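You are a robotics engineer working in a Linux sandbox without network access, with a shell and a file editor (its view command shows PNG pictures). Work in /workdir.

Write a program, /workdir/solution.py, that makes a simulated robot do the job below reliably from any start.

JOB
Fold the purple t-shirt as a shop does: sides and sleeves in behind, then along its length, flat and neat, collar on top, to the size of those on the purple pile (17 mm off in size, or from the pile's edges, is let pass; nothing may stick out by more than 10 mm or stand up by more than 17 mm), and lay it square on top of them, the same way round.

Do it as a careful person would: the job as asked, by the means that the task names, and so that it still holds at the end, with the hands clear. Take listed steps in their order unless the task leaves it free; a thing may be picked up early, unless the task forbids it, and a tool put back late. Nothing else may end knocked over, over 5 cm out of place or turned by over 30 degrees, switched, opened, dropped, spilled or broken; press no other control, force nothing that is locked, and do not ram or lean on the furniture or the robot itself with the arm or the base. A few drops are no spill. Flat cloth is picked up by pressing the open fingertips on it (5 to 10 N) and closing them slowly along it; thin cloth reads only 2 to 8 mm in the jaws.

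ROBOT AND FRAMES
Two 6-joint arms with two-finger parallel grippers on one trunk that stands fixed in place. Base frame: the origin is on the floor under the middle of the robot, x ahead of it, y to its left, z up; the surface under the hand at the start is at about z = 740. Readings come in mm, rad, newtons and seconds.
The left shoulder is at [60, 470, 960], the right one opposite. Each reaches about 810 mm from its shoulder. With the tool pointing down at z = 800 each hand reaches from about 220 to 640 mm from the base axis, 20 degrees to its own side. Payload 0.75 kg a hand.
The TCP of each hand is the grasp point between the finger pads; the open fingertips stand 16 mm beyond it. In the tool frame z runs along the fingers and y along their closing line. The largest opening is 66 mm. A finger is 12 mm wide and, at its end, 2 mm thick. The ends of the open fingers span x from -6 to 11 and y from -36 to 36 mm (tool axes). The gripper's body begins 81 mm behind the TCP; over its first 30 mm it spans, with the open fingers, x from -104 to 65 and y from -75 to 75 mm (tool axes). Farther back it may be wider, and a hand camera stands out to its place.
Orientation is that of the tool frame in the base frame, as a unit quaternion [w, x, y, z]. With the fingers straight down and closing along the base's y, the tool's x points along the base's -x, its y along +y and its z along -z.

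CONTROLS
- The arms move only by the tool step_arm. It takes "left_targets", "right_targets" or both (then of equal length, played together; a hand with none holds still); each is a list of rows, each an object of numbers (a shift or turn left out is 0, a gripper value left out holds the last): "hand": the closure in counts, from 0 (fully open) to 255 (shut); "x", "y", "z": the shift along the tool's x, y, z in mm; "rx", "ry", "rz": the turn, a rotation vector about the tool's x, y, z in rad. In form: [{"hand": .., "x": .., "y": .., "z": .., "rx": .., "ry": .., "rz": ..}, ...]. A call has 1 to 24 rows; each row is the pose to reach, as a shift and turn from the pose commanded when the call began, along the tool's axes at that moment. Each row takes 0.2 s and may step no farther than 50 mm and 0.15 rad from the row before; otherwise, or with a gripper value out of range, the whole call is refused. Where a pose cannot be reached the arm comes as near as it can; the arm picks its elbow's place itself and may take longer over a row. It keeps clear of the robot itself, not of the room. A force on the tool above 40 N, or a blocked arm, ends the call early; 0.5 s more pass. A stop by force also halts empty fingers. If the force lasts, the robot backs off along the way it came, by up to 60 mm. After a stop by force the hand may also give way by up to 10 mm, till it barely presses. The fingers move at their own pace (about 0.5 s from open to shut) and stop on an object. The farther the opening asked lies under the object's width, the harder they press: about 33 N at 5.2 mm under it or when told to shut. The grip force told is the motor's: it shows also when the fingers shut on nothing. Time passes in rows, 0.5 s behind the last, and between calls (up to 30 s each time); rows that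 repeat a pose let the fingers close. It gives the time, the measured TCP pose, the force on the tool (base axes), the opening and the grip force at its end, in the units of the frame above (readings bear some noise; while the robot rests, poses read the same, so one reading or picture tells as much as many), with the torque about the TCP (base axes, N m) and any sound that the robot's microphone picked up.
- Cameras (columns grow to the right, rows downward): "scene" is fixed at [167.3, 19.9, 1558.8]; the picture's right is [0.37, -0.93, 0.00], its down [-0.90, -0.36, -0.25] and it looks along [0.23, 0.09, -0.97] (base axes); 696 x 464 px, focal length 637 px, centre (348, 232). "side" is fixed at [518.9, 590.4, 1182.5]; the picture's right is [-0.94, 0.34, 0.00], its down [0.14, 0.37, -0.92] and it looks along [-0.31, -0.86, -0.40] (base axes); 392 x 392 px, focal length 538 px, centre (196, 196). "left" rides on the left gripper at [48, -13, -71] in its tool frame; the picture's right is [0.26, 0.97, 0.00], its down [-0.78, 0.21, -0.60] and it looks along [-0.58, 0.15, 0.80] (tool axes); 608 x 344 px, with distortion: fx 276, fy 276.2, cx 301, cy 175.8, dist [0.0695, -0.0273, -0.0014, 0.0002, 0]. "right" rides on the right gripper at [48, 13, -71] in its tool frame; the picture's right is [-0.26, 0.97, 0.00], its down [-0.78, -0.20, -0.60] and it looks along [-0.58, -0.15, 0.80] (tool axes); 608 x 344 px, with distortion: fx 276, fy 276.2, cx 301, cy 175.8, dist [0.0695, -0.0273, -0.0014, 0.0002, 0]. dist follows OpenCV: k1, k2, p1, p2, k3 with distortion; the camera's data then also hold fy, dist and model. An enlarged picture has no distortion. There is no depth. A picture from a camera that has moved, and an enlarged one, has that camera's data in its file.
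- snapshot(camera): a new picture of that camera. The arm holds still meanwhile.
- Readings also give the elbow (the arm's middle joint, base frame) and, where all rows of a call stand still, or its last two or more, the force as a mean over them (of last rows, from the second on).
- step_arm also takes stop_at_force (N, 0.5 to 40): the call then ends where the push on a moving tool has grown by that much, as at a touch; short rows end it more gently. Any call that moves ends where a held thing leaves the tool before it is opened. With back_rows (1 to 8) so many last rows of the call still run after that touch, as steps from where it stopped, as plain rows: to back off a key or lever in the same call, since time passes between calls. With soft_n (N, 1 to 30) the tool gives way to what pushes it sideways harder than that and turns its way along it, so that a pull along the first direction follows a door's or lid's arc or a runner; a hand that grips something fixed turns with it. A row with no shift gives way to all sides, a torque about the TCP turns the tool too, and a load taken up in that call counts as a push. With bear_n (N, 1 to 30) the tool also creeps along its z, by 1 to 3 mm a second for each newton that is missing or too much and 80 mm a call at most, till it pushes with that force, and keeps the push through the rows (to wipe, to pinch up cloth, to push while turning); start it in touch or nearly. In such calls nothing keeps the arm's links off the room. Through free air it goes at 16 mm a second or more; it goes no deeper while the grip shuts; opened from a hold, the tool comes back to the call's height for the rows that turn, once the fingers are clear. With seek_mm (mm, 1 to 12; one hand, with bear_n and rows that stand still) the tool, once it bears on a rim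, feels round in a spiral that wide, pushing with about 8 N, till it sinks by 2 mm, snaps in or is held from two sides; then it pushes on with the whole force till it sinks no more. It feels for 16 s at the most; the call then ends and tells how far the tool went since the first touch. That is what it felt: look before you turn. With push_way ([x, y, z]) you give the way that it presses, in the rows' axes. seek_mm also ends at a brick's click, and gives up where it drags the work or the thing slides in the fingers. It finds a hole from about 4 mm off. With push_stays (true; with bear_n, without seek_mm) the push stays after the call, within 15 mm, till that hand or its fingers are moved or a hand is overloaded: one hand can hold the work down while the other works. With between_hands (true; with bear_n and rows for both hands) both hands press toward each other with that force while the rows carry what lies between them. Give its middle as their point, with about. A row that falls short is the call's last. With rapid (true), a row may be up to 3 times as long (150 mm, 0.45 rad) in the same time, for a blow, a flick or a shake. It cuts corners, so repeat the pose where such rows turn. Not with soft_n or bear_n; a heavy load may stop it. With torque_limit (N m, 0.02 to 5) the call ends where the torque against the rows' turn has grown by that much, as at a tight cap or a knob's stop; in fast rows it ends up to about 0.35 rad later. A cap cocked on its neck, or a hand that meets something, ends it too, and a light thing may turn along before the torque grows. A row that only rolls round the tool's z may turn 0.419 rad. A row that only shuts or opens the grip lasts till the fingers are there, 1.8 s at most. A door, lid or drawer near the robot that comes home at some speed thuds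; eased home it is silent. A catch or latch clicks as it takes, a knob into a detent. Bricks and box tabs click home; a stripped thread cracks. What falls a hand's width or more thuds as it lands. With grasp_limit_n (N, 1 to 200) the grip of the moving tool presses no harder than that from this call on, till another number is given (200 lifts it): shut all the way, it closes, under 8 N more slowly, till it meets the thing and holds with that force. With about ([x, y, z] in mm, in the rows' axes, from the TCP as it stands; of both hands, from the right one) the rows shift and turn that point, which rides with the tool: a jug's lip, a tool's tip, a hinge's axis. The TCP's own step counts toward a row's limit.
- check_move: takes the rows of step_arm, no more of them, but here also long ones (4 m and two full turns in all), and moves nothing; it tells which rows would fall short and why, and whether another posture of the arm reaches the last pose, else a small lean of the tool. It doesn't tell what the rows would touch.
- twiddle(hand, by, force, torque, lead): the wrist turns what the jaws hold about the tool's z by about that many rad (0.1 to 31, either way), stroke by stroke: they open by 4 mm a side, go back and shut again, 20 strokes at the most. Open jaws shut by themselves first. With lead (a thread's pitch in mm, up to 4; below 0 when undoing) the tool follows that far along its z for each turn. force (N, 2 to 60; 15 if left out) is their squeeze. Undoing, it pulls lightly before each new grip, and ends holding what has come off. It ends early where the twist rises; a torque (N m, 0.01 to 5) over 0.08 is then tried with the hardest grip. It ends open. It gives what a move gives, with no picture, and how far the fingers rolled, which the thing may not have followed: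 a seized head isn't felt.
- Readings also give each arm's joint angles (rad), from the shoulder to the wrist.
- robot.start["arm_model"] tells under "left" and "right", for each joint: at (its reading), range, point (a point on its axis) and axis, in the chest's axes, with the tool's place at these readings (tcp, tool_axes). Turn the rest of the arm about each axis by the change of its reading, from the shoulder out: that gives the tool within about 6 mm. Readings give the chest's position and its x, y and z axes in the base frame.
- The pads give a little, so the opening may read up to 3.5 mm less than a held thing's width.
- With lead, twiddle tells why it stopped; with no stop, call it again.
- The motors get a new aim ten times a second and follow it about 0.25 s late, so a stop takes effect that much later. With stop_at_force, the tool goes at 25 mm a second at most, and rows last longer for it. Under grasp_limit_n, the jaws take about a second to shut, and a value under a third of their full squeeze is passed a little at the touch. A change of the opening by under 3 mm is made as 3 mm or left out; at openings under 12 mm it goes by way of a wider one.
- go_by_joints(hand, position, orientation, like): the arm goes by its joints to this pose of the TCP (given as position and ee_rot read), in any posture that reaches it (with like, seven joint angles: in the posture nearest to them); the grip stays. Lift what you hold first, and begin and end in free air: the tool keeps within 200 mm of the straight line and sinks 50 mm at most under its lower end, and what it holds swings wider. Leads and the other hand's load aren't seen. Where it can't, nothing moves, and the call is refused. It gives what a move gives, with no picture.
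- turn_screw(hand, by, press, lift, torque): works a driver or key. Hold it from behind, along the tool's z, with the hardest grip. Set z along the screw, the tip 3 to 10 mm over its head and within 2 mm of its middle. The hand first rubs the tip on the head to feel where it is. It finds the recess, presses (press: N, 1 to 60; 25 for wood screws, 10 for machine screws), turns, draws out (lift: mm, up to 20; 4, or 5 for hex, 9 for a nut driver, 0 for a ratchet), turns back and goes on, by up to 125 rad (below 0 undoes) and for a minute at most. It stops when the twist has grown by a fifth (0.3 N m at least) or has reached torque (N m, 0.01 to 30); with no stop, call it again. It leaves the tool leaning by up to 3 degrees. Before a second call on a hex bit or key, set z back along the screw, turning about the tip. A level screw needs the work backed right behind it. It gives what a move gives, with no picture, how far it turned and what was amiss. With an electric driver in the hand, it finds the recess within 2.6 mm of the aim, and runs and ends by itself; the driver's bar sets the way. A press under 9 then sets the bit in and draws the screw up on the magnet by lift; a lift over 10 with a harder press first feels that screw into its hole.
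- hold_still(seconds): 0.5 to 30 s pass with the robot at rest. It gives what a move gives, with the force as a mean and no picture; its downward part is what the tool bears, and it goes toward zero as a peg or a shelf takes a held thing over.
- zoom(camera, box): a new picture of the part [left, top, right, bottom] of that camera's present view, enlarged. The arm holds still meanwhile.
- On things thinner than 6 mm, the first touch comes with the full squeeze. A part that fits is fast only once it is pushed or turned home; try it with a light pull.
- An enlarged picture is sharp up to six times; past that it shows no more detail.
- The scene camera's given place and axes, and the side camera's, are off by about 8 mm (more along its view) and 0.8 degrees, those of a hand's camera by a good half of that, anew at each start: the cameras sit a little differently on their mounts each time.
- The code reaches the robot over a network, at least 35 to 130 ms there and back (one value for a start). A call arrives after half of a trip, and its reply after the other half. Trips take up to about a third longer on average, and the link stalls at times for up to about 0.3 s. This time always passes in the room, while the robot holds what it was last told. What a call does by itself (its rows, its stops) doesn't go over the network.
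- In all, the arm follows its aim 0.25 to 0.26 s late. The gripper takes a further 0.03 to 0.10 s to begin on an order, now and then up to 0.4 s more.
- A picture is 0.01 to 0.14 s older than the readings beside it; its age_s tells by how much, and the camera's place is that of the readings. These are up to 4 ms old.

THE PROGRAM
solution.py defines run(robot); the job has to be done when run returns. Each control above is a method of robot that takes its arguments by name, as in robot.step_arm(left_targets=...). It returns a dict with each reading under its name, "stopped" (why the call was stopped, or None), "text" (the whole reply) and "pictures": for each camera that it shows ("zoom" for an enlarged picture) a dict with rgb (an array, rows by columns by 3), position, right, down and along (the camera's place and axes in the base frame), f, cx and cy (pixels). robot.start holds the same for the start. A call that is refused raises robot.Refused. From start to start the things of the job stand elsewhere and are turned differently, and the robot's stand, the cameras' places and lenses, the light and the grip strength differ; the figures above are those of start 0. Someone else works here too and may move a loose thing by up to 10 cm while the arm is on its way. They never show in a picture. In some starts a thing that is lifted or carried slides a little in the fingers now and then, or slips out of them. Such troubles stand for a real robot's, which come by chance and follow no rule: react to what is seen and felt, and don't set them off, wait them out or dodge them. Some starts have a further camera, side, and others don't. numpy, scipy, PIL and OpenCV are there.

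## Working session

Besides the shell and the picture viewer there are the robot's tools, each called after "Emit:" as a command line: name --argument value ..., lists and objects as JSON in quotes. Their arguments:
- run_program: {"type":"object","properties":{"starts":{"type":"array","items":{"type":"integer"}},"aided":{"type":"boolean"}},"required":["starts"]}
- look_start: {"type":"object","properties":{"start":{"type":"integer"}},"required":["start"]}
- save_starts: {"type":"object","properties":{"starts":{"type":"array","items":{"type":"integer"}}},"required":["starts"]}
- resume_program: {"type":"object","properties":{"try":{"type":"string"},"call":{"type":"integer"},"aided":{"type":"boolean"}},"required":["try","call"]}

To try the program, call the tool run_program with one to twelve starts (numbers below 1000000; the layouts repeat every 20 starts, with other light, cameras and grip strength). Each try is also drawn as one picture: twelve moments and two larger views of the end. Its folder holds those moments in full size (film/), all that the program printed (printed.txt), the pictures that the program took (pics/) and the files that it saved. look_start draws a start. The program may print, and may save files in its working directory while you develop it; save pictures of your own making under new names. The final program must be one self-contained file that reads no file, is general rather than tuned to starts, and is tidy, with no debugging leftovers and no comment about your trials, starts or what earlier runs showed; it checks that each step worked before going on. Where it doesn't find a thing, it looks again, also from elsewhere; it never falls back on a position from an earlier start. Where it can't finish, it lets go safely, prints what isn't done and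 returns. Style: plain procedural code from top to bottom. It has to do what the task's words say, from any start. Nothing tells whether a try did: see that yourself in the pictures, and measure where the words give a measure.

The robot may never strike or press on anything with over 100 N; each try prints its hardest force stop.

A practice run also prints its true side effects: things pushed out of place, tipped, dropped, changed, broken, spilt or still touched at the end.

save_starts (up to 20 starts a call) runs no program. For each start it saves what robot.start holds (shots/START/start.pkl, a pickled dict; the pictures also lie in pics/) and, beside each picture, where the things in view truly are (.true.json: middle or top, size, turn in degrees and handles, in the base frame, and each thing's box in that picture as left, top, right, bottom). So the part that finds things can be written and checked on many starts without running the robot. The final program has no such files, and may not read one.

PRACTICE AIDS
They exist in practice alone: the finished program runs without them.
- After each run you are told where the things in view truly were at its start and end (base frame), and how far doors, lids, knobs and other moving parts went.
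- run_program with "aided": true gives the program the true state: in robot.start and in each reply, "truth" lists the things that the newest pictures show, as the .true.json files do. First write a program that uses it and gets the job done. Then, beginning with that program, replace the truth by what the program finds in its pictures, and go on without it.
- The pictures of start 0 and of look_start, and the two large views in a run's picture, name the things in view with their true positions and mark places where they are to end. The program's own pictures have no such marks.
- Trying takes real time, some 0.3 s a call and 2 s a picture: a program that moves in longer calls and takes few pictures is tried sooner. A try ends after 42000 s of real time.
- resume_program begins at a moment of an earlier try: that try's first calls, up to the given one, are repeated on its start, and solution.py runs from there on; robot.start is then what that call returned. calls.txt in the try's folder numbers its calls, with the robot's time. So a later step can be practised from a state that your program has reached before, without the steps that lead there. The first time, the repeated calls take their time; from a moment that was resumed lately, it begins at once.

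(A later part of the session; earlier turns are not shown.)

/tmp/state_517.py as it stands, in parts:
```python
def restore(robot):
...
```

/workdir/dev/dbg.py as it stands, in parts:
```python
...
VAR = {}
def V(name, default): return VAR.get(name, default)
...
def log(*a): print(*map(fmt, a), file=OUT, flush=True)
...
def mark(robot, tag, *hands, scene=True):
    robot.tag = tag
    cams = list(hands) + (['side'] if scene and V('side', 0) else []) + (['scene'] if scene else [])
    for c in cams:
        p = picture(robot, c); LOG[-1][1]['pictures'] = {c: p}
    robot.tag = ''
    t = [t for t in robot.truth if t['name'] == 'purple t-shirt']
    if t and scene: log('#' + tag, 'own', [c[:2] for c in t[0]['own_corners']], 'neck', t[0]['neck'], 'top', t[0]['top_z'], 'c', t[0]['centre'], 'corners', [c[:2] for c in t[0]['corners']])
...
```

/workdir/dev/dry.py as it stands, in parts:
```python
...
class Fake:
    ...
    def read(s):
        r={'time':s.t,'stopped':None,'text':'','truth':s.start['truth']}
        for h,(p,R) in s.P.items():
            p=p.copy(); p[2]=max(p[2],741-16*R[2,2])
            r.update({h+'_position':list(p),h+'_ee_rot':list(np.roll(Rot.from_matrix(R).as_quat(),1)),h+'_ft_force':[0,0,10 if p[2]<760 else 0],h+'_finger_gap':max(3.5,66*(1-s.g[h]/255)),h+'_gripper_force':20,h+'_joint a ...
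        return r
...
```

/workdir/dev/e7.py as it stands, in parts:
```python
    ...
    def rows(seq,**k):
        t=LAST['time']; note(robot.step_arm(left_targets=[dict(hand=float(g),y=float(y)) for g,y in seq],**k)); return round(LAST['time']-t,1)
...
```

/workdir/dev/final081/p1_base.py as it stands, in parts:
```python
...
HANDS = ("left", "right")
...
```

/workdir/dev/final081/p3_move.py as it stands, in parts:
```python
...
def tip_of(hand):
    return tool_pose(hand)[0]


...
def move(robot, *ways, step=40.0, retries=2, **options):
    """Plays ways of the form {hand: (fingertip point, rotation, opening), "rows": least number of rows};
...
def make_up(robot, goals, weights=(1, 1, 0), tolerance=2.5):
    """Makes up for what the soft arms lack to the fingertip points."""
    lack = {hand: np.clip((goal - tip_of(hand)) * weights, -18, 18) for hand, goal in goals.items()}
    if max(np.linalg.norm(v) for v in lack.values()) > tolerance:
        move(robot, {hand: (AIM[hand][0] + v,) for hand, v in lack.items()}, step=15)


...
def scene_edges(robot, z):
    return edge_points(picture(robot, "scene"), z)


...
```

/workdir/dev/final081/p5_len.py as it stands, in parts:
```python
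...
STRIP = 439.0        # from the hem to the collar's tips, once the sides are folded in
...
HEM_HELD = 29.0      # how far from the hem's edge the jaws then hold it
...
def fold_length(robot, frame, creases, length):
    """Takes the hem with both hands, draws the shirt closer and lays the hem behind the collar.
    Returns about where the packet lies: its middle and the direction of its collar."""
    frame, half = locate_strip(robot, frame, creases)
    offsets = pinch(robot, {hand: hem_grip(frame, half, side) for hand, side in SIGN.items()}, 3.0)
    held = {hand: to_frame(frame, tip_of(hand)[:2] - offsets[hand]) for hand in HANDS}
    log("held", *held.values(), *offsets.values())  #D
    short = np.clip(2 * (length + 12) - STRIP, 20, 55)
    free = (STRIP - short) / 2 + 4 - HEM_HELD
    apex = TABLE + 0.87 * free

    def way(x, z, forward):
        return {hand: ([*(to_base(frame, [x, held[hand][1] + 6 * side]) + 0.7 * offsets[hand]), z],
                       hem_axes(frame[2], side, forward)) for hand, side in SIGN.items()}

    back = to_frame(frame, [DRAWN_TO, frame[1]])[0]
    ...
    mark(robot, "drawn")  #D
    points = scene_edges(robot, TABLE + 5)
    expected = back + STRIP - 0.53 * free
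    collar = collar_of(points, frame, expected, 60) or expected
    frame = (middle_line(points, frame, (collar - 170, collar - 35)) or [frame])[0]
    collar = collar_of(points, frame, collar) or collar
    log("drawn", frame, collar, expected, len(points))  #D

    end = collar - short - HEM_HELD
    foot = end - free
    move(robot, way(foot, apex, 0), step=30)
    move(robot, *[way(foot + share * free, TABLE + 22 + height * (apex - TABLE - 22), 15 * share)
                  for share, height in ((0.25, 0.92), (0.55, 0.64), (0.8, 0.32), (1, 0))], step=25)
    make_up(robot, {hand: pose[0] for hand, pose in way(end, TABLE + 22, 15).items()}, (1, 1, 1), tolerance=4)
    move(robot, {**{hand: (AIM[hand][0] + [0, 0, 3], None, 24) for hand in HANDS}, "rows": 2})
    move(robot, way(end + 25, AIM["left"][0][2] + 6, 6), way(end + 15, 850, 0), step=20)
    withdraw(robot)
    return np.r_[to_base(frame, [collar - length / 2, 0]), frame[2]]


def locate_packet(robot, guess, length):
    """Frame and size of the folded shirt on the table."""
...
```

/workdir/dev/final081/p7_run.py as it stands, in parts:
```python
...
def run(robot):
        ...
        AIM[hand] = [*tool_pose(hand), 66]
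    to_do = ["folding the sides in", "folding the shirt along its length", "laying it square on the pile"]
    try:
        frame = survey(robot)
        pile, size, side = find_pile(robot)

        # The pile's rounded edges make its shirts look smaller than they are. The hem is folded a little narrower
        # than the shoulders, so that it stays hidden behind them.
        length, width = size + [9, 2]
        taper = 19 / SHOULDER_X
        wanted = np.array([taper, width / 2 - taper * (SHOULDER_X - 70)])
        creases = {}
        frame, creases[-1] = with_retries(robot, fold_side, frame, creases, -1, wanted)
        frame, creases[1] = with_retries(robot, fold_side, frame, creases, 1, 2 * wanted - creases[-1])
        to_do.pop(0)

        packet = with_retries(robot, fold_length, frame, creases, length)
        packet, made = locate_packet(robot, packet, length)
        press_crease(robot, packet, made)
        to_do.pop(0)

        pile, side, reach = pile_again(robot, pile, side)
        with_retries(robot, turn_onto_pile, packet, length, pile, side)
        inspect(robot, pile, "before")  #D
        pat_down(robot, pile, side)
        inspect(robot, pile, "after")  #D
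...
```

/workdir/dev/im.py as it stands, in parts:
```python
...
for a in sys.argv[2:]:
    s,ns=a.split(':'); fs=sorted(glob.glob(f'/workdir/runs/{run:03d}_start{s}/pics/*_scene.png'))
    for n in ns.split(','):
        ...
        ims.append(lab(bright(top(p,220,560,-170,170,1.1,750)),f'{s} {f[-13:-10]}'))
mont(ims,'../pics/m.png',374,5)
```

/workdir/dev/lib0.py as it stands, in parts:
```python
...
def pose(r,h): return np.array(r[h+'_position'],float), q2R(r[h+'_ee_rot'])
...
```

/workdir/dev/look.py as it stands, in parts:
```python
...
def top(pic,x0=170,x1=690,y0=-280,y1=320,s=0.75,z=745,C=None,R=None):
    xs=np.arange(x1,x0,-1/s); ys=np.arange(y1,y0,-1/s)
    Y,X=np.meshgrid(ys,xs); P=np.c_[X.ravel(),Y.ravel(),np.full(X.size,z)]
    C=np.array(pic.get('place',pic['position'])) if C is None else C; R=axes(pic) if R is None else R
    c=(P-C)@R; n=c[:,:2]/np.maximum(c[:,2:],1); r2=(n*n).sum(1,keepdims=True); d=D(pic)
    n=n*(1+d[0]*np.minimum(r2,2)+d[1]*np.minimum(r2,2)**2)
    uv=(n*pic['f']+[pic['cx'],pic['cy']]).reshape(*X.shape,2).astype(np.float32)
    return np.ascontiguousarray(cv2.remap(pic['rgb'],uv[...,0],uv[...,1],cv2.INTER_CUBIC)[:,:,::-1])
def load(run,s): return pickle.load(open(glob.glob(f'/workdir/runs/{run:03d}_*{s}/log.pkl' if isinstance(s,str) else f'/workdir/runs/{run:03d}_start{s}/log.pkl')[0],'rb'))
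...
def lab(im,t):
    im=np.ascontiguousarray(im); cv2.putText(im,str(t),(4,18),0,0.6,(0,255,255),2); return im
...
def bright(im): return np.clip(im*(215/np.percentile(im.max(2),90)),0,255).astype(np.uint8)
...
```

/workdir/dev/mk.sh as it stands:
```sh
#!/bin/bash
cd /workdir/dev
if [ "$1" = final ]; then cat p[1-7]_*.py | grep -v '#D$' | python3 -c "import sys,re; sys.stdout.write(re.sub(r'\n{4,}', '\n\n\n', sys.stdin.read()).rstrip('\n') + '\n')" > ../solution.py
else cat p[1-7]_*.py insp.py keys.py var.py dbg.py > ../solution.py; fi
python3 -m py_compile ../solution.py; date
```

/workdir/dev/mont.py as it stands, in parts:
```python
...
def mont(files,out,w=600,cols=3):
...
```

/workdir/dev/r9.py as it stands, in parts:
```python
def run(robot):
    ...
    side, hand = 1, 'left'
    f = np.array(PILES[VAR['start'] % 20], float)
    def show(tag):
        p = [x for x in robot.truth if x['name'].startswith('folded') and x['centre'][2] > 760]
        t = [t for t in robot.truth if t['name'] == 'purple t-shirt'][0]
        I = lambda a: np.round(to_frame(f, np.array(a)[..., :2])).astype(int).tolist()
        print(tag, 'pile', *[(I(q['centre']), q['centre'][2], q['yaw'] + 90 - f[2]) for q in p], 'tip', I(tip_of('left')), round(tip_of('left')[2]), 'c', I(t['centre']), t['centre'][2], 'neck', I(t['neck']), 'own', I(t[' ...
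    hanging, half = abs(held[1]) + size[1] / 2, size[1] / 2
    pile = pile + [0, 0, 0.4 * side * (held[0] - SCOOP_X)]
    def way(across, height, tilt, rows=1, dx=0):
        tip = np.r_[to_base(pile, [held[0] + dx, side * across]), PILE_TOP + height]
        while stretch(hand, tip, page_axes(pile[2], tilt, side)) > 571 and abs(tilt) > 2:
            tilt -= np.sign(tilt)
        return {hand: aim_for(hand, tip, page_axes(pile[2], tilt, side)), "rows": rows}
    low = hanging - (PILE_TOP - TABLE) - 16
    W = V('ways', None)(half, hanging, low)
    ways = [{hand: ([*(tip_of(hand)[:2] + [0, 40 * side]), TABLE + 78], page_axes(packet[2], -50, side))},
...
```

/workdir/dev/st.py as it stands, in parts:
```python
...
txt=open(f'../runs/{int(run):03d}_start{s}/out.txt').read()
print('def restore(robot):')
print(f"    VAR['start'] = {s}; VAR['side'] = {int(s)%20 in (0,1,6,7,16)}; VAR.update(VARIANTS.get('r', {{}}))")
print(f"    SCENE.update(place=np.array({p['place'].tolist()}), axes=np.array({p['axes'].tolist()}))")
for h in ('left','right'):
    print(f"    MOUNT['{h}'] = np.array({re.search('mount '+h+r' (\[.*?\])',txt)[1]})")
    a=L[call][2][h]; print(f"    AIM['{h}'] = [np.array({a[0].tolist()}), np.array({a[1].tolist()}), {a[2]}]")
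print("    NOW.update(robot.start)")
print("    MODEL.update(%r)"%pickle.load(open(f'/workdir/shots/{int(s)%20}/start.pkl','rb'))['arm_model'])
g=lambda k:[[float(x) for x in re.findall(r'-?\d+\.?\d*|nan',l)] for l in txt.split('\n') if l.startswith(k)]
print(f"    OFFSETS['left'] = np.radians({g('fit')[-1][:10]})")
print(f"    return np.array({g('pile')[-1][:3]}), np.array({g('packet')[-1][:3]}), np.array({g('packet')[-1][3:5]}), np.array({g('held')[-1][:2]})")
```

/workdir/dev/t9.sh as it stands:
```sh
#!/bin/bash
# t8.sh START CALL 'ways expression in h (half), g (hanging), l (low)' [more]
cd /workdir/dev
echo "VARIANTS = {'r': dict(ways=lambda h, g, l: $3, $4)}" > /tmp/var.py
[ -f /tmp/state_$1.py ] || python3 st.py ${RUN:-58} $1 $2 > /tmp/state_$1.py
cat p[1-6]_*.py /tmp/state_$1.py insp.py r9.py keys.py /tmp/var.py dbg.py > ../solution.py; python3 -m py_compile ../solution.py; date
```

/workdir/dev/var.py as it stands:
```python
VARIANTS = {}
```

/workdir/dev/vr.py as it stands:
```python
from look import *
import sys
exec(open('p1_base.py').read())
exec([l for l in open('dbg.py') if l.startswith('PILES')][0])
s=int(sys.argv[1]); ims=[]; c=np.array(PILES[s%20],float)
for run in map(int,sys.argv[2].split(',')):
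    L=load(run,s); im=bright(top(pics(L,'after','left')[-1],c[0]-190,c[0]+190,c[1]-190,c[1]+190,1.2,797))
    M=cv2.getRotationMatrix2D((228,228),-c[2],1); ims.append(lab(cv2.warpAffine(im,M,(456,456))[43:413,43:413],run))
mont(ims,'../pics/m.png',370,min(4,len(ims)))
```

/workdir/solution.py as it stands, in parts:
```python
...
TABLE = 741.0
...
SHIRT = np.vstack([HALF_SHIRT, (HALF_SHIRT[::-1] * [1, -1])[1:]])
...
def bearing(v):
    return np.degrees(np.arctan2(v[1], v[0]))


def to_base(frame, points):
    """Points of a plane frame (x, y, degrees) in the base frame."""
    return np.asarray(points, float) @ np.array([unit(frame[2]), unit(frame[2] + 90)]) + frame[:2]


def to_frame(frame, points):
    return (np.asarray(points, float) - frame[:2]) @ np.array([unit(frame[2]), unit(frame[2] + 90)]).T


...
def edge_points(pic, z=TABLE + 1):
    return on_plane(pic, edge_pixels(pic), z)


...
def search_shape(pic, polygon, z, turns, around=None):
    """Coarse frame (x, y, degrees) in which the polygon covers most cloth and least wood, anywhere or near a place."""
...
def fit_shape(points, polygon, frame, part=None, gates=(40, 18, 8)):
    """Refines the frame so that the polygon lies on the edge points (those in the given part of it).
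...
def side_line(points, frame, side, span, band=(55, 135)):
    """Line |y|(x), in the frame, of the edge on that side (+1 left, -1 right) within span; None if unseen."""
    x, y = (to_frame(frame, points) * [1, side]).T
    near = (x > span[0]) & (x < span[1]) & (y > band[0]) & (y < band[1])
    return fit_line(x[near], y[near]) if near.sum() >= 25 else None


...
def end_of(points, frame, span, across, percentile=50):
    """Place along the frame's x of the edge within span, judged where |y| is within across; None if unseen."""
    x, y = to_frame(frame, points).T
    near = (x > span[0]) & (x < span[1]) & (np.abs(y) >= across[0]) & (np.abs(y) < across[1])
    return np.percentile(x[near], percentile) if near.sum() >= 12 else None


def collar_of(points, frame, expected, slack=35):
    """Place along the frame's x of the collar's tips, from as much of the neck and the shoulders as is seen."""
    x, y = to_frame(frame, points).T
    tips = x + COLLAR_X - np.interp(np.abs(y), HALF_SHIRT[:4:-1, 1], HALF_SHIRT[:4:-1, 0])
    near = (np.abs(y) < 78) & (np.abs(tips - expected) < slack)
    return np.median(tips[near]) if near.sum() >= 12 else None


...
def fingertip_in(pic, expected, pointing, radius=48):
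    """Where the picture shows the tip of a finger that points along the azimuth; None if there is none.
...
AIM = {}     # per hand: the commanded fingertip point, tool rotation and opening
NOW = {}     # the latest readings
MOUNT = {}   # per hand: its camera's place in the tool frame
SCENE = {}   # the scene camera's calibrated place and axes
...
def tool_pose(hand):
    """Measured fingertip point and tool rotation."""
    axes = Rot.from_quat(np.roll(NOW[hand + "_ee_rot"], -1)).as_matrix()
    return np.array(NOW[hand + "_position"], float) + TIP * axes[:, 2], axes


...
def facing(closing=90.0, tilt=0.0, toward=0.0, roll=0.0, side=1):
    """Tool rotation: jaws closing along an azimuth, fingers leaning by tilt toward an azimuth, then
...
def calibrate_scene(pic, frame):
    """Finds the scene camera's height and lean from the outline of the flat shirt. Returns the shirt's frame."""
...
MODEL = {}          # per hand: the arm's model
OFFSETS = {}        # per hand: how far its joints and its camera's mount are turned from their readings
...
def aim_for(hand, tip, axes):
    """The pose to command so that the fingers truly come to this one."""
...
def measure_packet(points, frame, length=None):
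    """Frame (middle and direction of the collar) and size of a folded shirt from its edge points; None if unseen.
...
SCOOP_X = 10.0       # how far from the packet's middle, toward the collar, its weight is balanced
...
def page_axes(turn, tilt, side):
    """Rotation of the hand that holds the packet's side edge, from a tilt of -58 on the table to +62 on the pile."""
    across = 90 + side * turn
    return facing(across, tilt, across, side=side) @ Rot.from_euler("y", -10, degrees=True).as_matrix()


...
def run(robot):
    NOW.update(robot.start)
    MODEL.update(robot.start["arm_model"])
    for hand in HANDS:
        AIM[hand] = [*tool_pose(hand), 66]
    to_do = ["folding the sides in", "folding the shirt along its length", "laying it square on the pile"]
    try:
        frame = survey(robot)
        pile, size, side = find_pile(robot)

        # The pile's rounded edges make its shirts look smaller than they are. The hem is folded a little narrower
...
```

```bash
cd /workdir/dev; python3 - <<'E'
old=open('/tmp/state_517.py').read().split('\n')
import pickle
model=pickle.load(open('/workdir/shots/11/start.pkl','rb'))['arm_model']
open('/tmp/state_511.py','w').write(f'''def restore(robot):
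    VAR['start'] = 511; VAR['side'] = False; VAR.update(VARIANTS.get('r', {{}}))
    MOUNT['left'] = np.array([47.4, -11.1, -73.7]); MOUNT['right'] = np.array([48.5, 15.9, -74.7])
    NOW.update(robot.start)
    MODEL.update({model!r})
    OFFSETS['left'] = np.radians([0.0, -0.4, 0.0, 0.1, -3.3, 0.5, -0.2, 0.3, 0.1, 0.1])
    packet = np.array([393.8, 11.0, -4.4])
    axes = aim_for('left', np.r_[to_base(packet, [10, 41.1]), TABLE + 25], page_axes(packet[2], -58, 1))[1]
    AIM['left'] = [np.array([421.9, 55.1, 770.6]) - [-1.6, -4.7, 0.4], axes, 0]
    AIM['right'] = [np.array([280.0, -310.0, 950.0]), facing(), 66]
    print('aim off by', np.degrees(Rot.from_matrix(axes.T @ tool_pose('left')[1]).as_rotvec()).round(1))
    return np.array([329.0, 421.7, 33.3]), packet, np.array([238.0, 178.2]), np.array([13.8, 46.0])
''')
s=open('r9.py').read()
s=s.replace("pile = pile + [0, 0, 0.4 * side * (held[0] - SCOOP_X)]","pile = np.r_[to_base(pile, [-3, 2]), pile[2] + 0.4 * side * (held[0] - SCOOP_X) + V('yaw', 0)]")
open('r9.py','w').write(s)
E
cp /tmp/state_511.py state511.txt
RUN=69 ./t9.sh 511 117 '[(-h-42,66,-52,3),(-32,g-8,-52),(h+15,84,-38,2),(h+90,76,-20),(h+117,l,-5),(h+60,l+1,10),(h-15,l+7,36,2),(h-72,84,58,2)]' 'last=(18,55)'
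```

```text
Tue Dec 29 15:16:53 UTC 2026
```

Emit:
resume_program --try "069_start511" --call 117 --aided true

```text
start 511: the program ran to its end; ended at 161 s after 7 calls; force stops 0; side effects: none; picture: runs/082_start511/film.png
truly, at the start (base frame, mm): purple t-shirt middle [431.0, 20.0, 742.0], its own corners (two of the hem, then the upper outer ends) [[200.0, -147.0, 742.0], [200.0, 186.0, 742.0], [546.0, 272.0, 743.0], [546.0, -232.0, 743.0]], the middle of its top edge [634.0, 20.0, 742.0], 100% lying open; folded purple t-shirt middle [330.0, 419.0, 771.0], turned -59.0 degrees; folded purple t-shirt middle [342.0, 414.0, 750.0], turned -61.0 degrees; confetti tube middle [570.0, -474.0, 845.0], turned -95.0 degrees
truly, at the end (base frame, mm): purple t-shirt middle [321.0, 411.0, 795.0], its own corners (two of the hem, then the upper outer ends) [[368.0, 521.0, 786.0], [391.0, 437.0, 789.0], [342.0, 481.0, 791.0], [384.0, 391.0, 806.0]], the middle of its top edge [414.0, 470.0, 783.0], 27% lying open; folded purple t-shirt middle [330.0, 419.0, 771.0], turned -59.0 degrees; folded purple t-shirt middle [342.0, 414.0, 750.0], turned -61.0 degrees; confetti tube middle [570.0, -474.0, 845.0], turned -95.0 degrees; confetti tube middle [575.0, -557.0, 845.0], turned -88.0 degrees
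aim off by [-0.   0.2  0. ]
turn took 4.199999999999989
laid pile ([0, 0], 771.0, np.float64(0.0)) tip [3, -41] 799 c [-11, 1] 801.0 neck [97, 1] own [[86, 69], [61, -15], [42, 47], [33, -49]] corners [[89, 97], [-108, 75], [-84, -83], [88, -87]] top 856.0
out pile ([0, 0], 771.0, np.float64(0.0)) tip [-4, -124] 865 c [-12, -2] 795.0 neck [98, 0] own [[85, 68], [62, -16], [42, 47], [32, -52]] corners [[89, 98], [-108, 74], [-105, -89], [90, -94]] top 823.0
end pile ([0, 0], 771.0, np.float64(0.0)) tip [-40, 12] 1026 c [-12, -2] 795.0 neck [98, 0] own [[85, 68], [62, -16], [42, 47], [32, -52]] corners [[89, 98], [-108, 74], [-105, -89], [90, -94]] top 823.0
```

```bash
cd /workdir/dev; RUN=69 ./t9.sh 511 117 '[(-h-42,66,-52,3),(-32,g-8,-52),(h+15,84,-38,2,10),(h+90,76,-20,1,57),(h+117,l,-5,1,75),(h+60,l+1,10,1,37),(h-15,l+7,36,2),(h-72,84,58,2)]' 'last=(18,55)'
```

```text
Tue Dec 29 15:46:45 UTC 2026
```

Emit:
resume_program --try "069_start511" --call 117 --aided true

```text
start 511: the program ran to its end; ended at 161 s after 7 calls; force stops 0; side effects: none; picture: runs/083_start511/film.png
truly, at the start (base frame, mm): purple t-shirt middle [431.0, 20.0, 742.0], its own corners (two of the hem, then the upper outer ends) [[200.0, -147.0, 742.0], [200.0, 186.0, 742.0], [546.0, 272.0, 743.0], [546.0, -232.0, 743.0]], the middle of its top edge [634.0, 20.0, 742.0], 100% lying open; folded purple t-shirt middle [330.0, 419.0, 771.0], turned -59.0 degrees; folded purple t-shirt middle [342.0, 414.0, 750.0], turned -61.0 degrees; confetti tube middle [570.0, -474.0, 845.0], turned -95.0 degrees
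truly, at the end (base frame, mm): purple t-shirt middle [322.0, 413.0, 796.0], its own corners (two of the hem, then the upper outer ends) [[364.0, 534.0, 789.0], [391.0, 440.0, 792.0], [340.0, 481.0, 787.0], [385.0, 394.0, 805.0]], the middle of its top edge [412.0, 475.0, 783.0], 28% lying open; folded purple t-shirt middle [330.0, 419.0, 771.0], turned -59.0 degrees; folded purple t-shirt middle [342.0, 414.0, 750.0], turned -61.0 degrees; confetti tube middle [570.0, -474.0, 845.0], turned -95.0 degrees; confetti tube middle [575.0, -557.0, 845.0], turned -88.0 degrees
aim off by [-0.   0.2  0. ]
turn took 4.0
laid pile ([0, 0], 771.0, np.float64(0.0)) tip [4, -41] 799 c [-11, -1] 799.0 neck [97, 6] own [[88, 80], [63, -13], [40, 47], [34, -48]] corners [[86, 102], [-108, 73], [-103, -88], [90, -85]] top 833.0
out pile ([0, 0], 771.0, np.float64(0.0)) tip [-4, -124] 865 c [-10, -1] 796.0 neck [99, 6] own [[88, 81], [63, -13], [41, 48], [34, -50]] corners [[86, 102], [-108, 73], [-108, -87], [94, -89]] top 824.0
end pile ([0, 0], 771.0, np.float64(0.0)) tip [-41, 12] 1027 c [-10, -1] 796.0 neck [99, 6] own [[88, 81], [63, -13], [41, 48], [34, -50]] corners [[86, 102], [-108, 73], [-108, -87], [94, -89]] top 824.0
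```

```bash
cd /workdir/dev; python3 vr.py 511 82,83
```

```text
(no output)
```

View /workdir/pics/m.png

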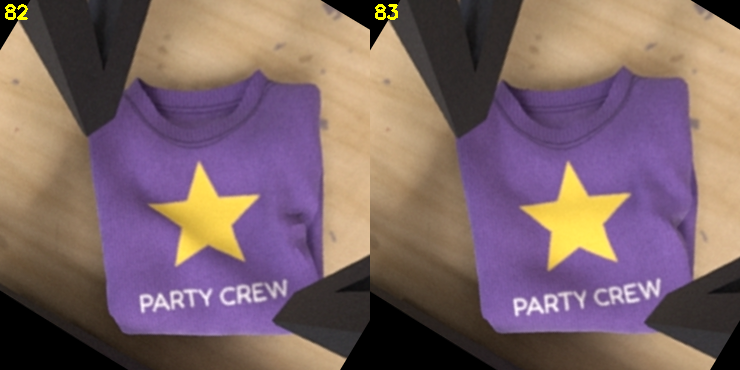

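```bash
cd /workdir/dev; cat > rp.py <<'E'
# rp.py RUN s:cx:cy ... offline look at the scoop of final-build runs
import sys, glob, json
exec(open('/workdir/dev/final081/solution.py').read())
from look import top,lab,bright,mont
def rd(f):
    p=json.load(open(f[:-3]+'json')); p['rgb']=cv2.imread(f)[:,:,::-1].copy()
    u,_,v=np.linalg.svd(np.array([p['right'],p['down'],p['along']],float).T); p['axes']=u@v; p['place']=np.array(p['position'],float); p.update(SCENE)
    return p
run=int(sys.argv[1]); ims=[]; rows=[]
for a in sys.argv[2:]:
    s,cx,cy,nx,ny=map(int,a.split(':')); fs=sorted(glob.glob(f'/workdir/runs/{run:03d}_start{s}/pics/*_scene.png')); SCENE.clear()
    p=rd(fs[2]); fr=fit_shape(edge_points(p,TABLE+2),SHIRT,search_shape(p,SHIRT,TABLE+2,range(-40,41,4))); fr=calibrate_scene(p,fr)
    tie=np.r_[np.array([200,19.5])-to_base([0,0,-fr[2]],fr[:2]),-fr[2]]
    SCENE.update(place=np.r_[to_base(tie,SCENE['place'][:2]),SCENE['place'][2]],axes=Rot.from_euler('z',tie[2],degrees=True).as_matrix()@SCENE['axes'])
    p=rd(fs[-4]); box=np.array([(-1,-1),(-1,1),(1,1),(1,-1)])*[118,90]
    g=search_shape(p,box,TABLE+8,np.arange(-24,25,4),around=np.array([390,10])); packet,size=measure_packet(edge_points(p,TABLE+8),g,231)
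    q=rd(fs[-2]); goal=to_base(packet,[10,size[1]/2-48]); axes=page_axes(packet[2],-58,1)
    seen=to_frame(packet,fingertip_in(q,np.r_[goal,750],bearing(axes[:,2]),36))
    e=edge_points(q,TABLE+8); fold=end_of(e,packet,(-150,-90),(0,65),35); far=side_line(e,packet,-1,(-85,70)); col=collar_of(e,packet,112)
    near=side_line(e,packet,1,(-100,-30)); near0=side_line(edge_points(p,TABLE+8),packet,1,(-100,-30))
    r=[s,*size,packet[2],seen[0]-(fold+size[0]/2),seen[1]-(size[1]/2-48),np.polyval(far,0)-size[1]/2,fold+size[0]/2,(col or np.nan)-size[0]/2,cx,cy,nx,ny]; rows.append(r)
    print(np.round(r,1).tolist())
    im=bright(top(q,packet[0]-150,packet[0]+150,packet[1]-130,packet[1]+170,1.3,750)); b=to_base(packet,seen)
    cv2.circle(im,(int((packet[1]+170-b[1])*1.3),int((packet[0]+150-b[0])*1.3)),3,(0,255,0),-1); ims.append(lab(im,s))
mont(ims,'../pics/m.png',390,4); R=np.array(rows); np.save(f'/tmp/rp{run}.npy',R)
print('L W yaw heldx dy far fold collar | cx cy nx ny'); print(np.round(np.corrcoef(np.nan_to_num(R[:,1:]).T)[-4:],2))
E
python3 rp.py 81 608:-7:-2:109:3 609:-10:1:106:0 610:-11:12:109:7 611:-20:0:96:10 612:-11:2:104:12 613:-5:-5:111:-3 614:-3:-3:121:5 615:-7:-8:108:0 616:-11:-5:98:-3 617:-16:1:100:6 618:-6:0:90:5 619:-12:1:102:8
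```

```text
[608.0, 238.5, 187.8, 0.6, 16.8, -5.3, -4.9, 2.3, -4.2, -7.0, -2.0, 109.0, 3.0]
[609.0, 239.7, 183.0, 2.3, 15.7, -4.4, -1.3, 2.7, -6.2, -10.0, 1.0, 106.0, 0.0]
[610.0, 246.6, 185.1, -3.7, 17.9, -1.0, 0.3, 2.3, -4.5, -11.0, 12.0, 109.0, 7.0]
[611.0, 245.0, 176.6, 0.6, 10.1, -1.7, -1.6, 1.5, -8.5, -20.0, 0.0, 96.0, 10.0]
[612.0, 236.5, 179.0, 2.4, 15.0, -5.2, -3.6, 4.1, -4.2, -11.0, 2.0, 104.0, 12.0]
[613.0, 239.1, 180.6, 0.9, 13.2, -1.6, -3.9, 4.1, -3.1, -5.0, -5.0, 111.0, -3.0]
[614.0, 244.8, 178.4, 6.9, 20.4, 2.7, -7.1, 7.7, 2.0, -3.0, -3.0, 121.0, 5.0]
[615.0, 238.5, 178.1, -0.5, 18.3, -3.5, -4.1, 4.4, -2.4, -7.0, -8.0, 108.0, 0.0]
[616.0, 228.7, 174.7, -4.0, 16.8, -5.8, -0.9, 4.6, -2.9, -11.0, -5.0, 98.0, -3.0]
[617.0, 236.8, 178.0, -0.2, 15.7, -3.5, -2.0, 2.0, -3.6, -16.0, 1.0, 100.0, 6.0]
[618.0, 228.0, 189.8, 1.9, 16.1, -1.5, -4.9, 1.3, -1.8, -6.0, 0.0, 90.0, 5.0]
[619.0, 235.8, 177.5, -0.9, 20.5, -5.6, -0.1, 1.7, -5.4, -12.0, 1.0, 102.0, 8.0]
L W yaw heldx dy far fold collar | cx cy nx ny
[[-0.13  0.41  0.41  0.5   0.33 -0.69  0.57  0.77  1.   -0.35  0.55 -0.48]
 [ 0.36  0.35 -0.24  0.02  0.1   0.51 -0.45 -0.34 -0.35  1.   -0.09  0.58]
 [ 0.63 -0.07  0.4   0.42  0.42 -0.39  0.71  0.46  0.55 -0.09  1.   -0.19]
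 [ 0.29  0.    0.2  -0.07  0.08  0.11 -0.3  -0.28 -0.48  0.58 -0.19  1.  ]]
```

View /workdir/pics/m.png

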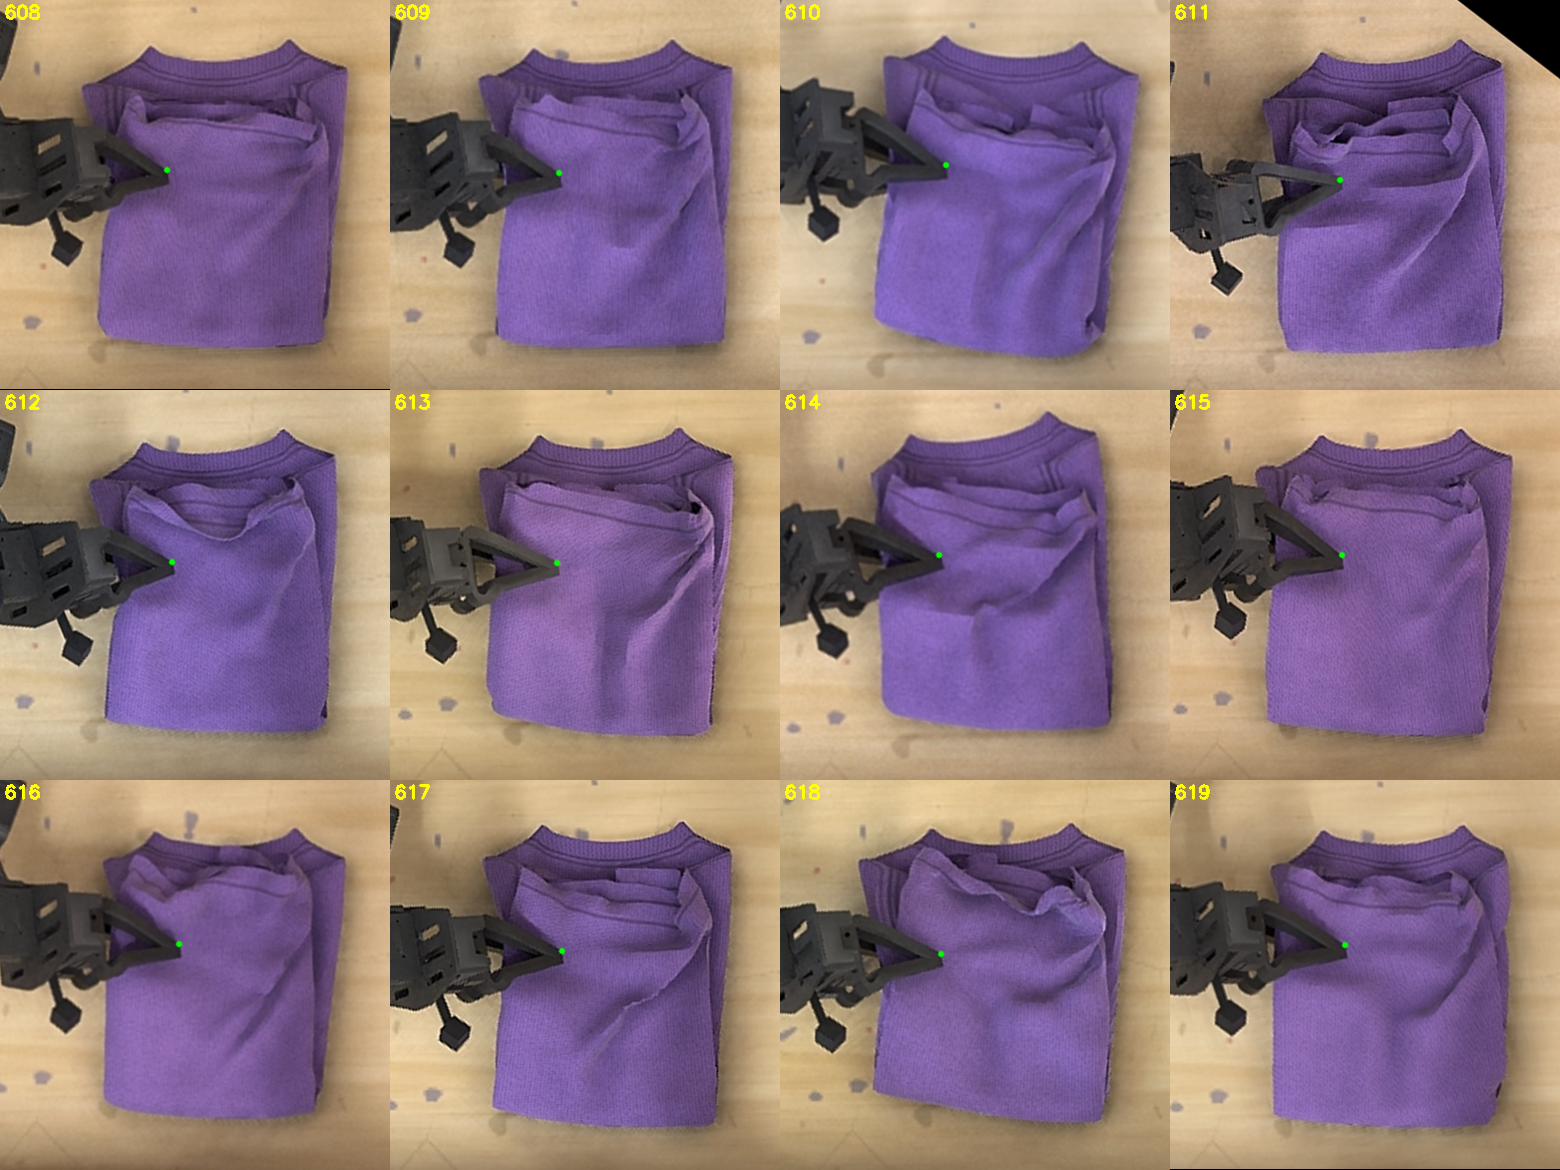

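```bash
cd /workdir/dev; python3 - <<'E'
s=open('p5_len.py').read()
a=s.index("    end = collar - short - HEM_HELD"); b=s.index("    make_up(robot, {hand: pose[0]")
s=s[:a]+'''    foot = collar - short - HEM_HELD - free
    move(robot, way(foot, apex, 0), step=30)
    move(robot, *[way(foot + share * free, TABLE + 22 + height * (apex - TABLE - 22), 15 * share)
                  for share, height in ((0.25, 0.92), (0.55, 0.64), (0.8, 0.32), (0.95, 0.14))], step=25)

    # Just before it is laid down, the hem goes on by twice as much as the packet is still too long.
    points = scene_edges(robot, TABLE + 8)
    collar = collar_of(points, frame, collar, 20) or collar
    fold = end_of(points, frame, (collar - length - 50, collar - length + 15), (0, 65), 35)
    reached = np.mean([to_frame(frame, tip_of(hand)[:2] - 0.7 * offsets[hand])[0] for hand in HANDS])
    end = reached + (26 if fold is None else np.clip(2 * (collar - fold - length) + 4, 0, 48))
    log("length", length, collar, fold, collar - (fold or 0), reached - foot - 0.95 * free, end - reached, end - (collar - short - HEM_HELD))  #D
    mark(robot, "almost")  #D
    move(robot, way(end, TABLE + 22, 15), step=15)
'''+s[b:]
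s=s.replace("short = np.clip(2 * (length + 12) - STRIP, 20, 55)","short = np.clip(2 * (length + 19) - STRIP, 35, 65)")
open('p5_len.py','w').write(s)
s=open('p7_run.py').read()
s=s.replace("size + [9, 2]","size + [5, 1]")
s=s.replace("        to_do.pop(0)\n\n        pile, side, reach","        to_do.pop(0)\n        if V('partial', 1): return locate_packet(robot, packet, length)  #D\n\n        pile, side, reach")
open('p7_run.py','w').write(s)
E
sed -n '/^def fold_length/,/^def locate_packet/p' p5_len.py; ./mk.sh; (CL=3 timeout 500 python3 dry2.py 3 2>&1 | tail -12); cat dry2.py | head -60
```

```text
def fold_length(robot, frame, creases, length):
    """Takes the hem with both hands, draws the shirt closer and lays the hem behind the collar.
    Returns about where the packet lies: its middle and the direction of its collar."""
    frame, half = locate_strip(robot, frame, creases)
    offsets = pinch(robot, {hand: hem_grip(frame, half, side) for hand, side in SIGN.items()}, 3.0)
    held = {hand: to_frame(frame, tip_of(hand)[:2] - offsets[hand]) for hand in HANDS}
    log("held", *held.values(), *offsets.values())  #D
    short = np.clip(2 * (length + 19) - STRIP, 35, 65)
    free = (STRIP - short) / 2 + 4 - HEM_HELD
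    apex = TABLE + 0.87 * free

    def way(x, z, forward):
        return {hand: ([*(to_base(frame, [x, held[hand][1] + 6 * side]) + 0.7 * offsets[hand]), z],
                       hem_axes(frame[2], side, forward)) for hand, side in SIGN.items()}

    back = to_frame(frame, [DRAWN_TO, frame[1]])[0]
    move(robot, shifted(HANDS, [6, 0, 35]), way(HEM_HELD + 10, TABLE + 0.7 * free, -5), way(0, apex - 10, -5), step=30)
    move(robot, way(back, apex, -5), step=30)
    mark(robot, "drawn")  #D
    points = scene_edges(robot, TABLE + 5)
    expected = back + STRIP - 0.53 * free
    collar = collar_of(points, frame, expected, 60) or expected
    frame = (middle_line(points, frame, (collar - 170, collar - 35)) or [frame])[0]
    collar = collar_of(points, frame, collar) or collar
    log("drawn", frame, collar, expected, len(points))  #D

    foot = collar - short - HEM_HELD - free
    move(robot, way(foot, apex, 0), step=30)
    move(robot, *[way(foot + share * free, TABLE + 22 + height * (apex - TABLE - 22), 15 * share)
                  for share, height in ((0.25, 0.92), (0.55, 0.64), (0.8, 0.32), (0.95, 0.14))], step=25)

    # Just before it is laid down, the hem goes on by twice as much as the packet is still too long.
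    points = scene_edges(robot, TABLE + 8)
    collar = collar_of(points, frame, collar, 20) or collar
    fold = end_of(points, frame, (collar - length - 50, collar - length + 15), (0, 65), 35)
    reached = np.mean([to_frame(frame, tip_of(hand)[:2] - 0.7 * offsets[hand])[0] for hand in HANDS])
    end = reached + (26 if fold is None else np.clip(2 * (collar - fold - length) + 4, 0, 48))
    log("length", length, collar, fold, collar - (fold or 0), reached - foot - 0.95 * free, end - reached, end - (collar - short - HEM_HELD))  #D
    mark(robot, "almost")  #D
    move(robot, way(end, TABLE + 22, 15), step=15)
    make_up(robot, {hand: pose[0] for hand, pose in way(end, TABLE + 22, 15).items()}, (1, 1, 1), tolerance=4)
    move(robot, {**{hand: (AIM[hand][0] + [0, 0, 3], None, 24) for hand in HANDS}, "rows": 2})
    move(robot, way(end + 25, AIM["left"][0][2] + 6, 6), way(end + 15, 850, 0), step=20)
    withdraw(robot)
    return np.r_[to_base(frame, [collar - length / 2, 0]), frame[2]]


def locate_packet(robot, guess, length):
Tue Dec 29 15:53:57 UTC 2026
start 3
  call 37 run>with_retries>fold_side left to [604. -36. 764.] err 0 jmargin 0.00 wrist 586 q6 0.42 clear 36
  call 38 run>with_retries>fold_side>let_go left to [590. -35. 844.] err 0 jmargin 0.01 wrist 588 q6 0.44 clear 42
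  call 39 run>with_retries>fold_side>withdraw left to [280. 310. 950.] err 0 jmargin 0.35 wrist 543 q6 0.23 clear 116
 time 112 calls 58
import sys,os,numpy as np
from dry import Fake
os.makedirs('/tmp/dry',exist_ok=True); os.chdir('/tmp/dry')
for n in map(int,sys.argv[1:]):
    g={}; exec(compile(open('/workdir/solution.py').read(),'sol','exec'),g); g['DRY']=True
    f=Fake(n%20); pile=np.array(g['PILES'][n%20],float) if 'PILES' in g else np.array([380,480,10.])
    def loc(robot,creases,guess=None,part=None): return (np.array([200,19.7,0.]) if guess is None else np.array(guess,float)),np.mgrid[0:700:5,-400:400:5].reshape(2,-1).T*1.
    g['sleeve_corner_in']=lambda p,f,s:g['to_base'](f,g['SLEEVE_CORNER']*[1,s]); g['locate_shirt']=loc; g['corner_near']=lambda pic,e,*a,**k:e; g['fit_shape']=lambda p,poly,fr,*a,**k:np.array(fr,float)
    g['side_line']=lambda *a,**k:np.array([12/431,82.5]); g['fingertip_in']=lambda p,e,*a:e[:2]
    g['calibrate_mount']=lambda h,p:g['MOUNT'].update({h:np.array([48,-13*g['SIGN'][h],-71.])})
    g['calibrate_scene']=lambda p,f:(g['SCENE'].update(place=p['place'],axes=p['axes']),f)[1]
    g['edge_points']=lambda *a:np.c_[np.full(60,236+218.),np.linspace(-20,90,60)]
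    g['end_of']=lambda p,f,span,*a:-4; g['collar_of']=lambda p,f,e,*a:e
    g['pile_in']=lambda p,s:(np.zeros((29,2)),pile); g['fit_offsets']=lambda *a:np.radians([0,0,0,0,float(os.environ.get('ROLL',0)),0,0,0,0,0])
    g['measure_pile']=lambda *a:(pile,np.array([219,176.])); g['measure_packet']=lambda p,fr,*a:(np.array(fr),np.array([223,183.]))
    print('start',n); g['run'](f); print(' time',round(f.t),'calls',f.calls)
```

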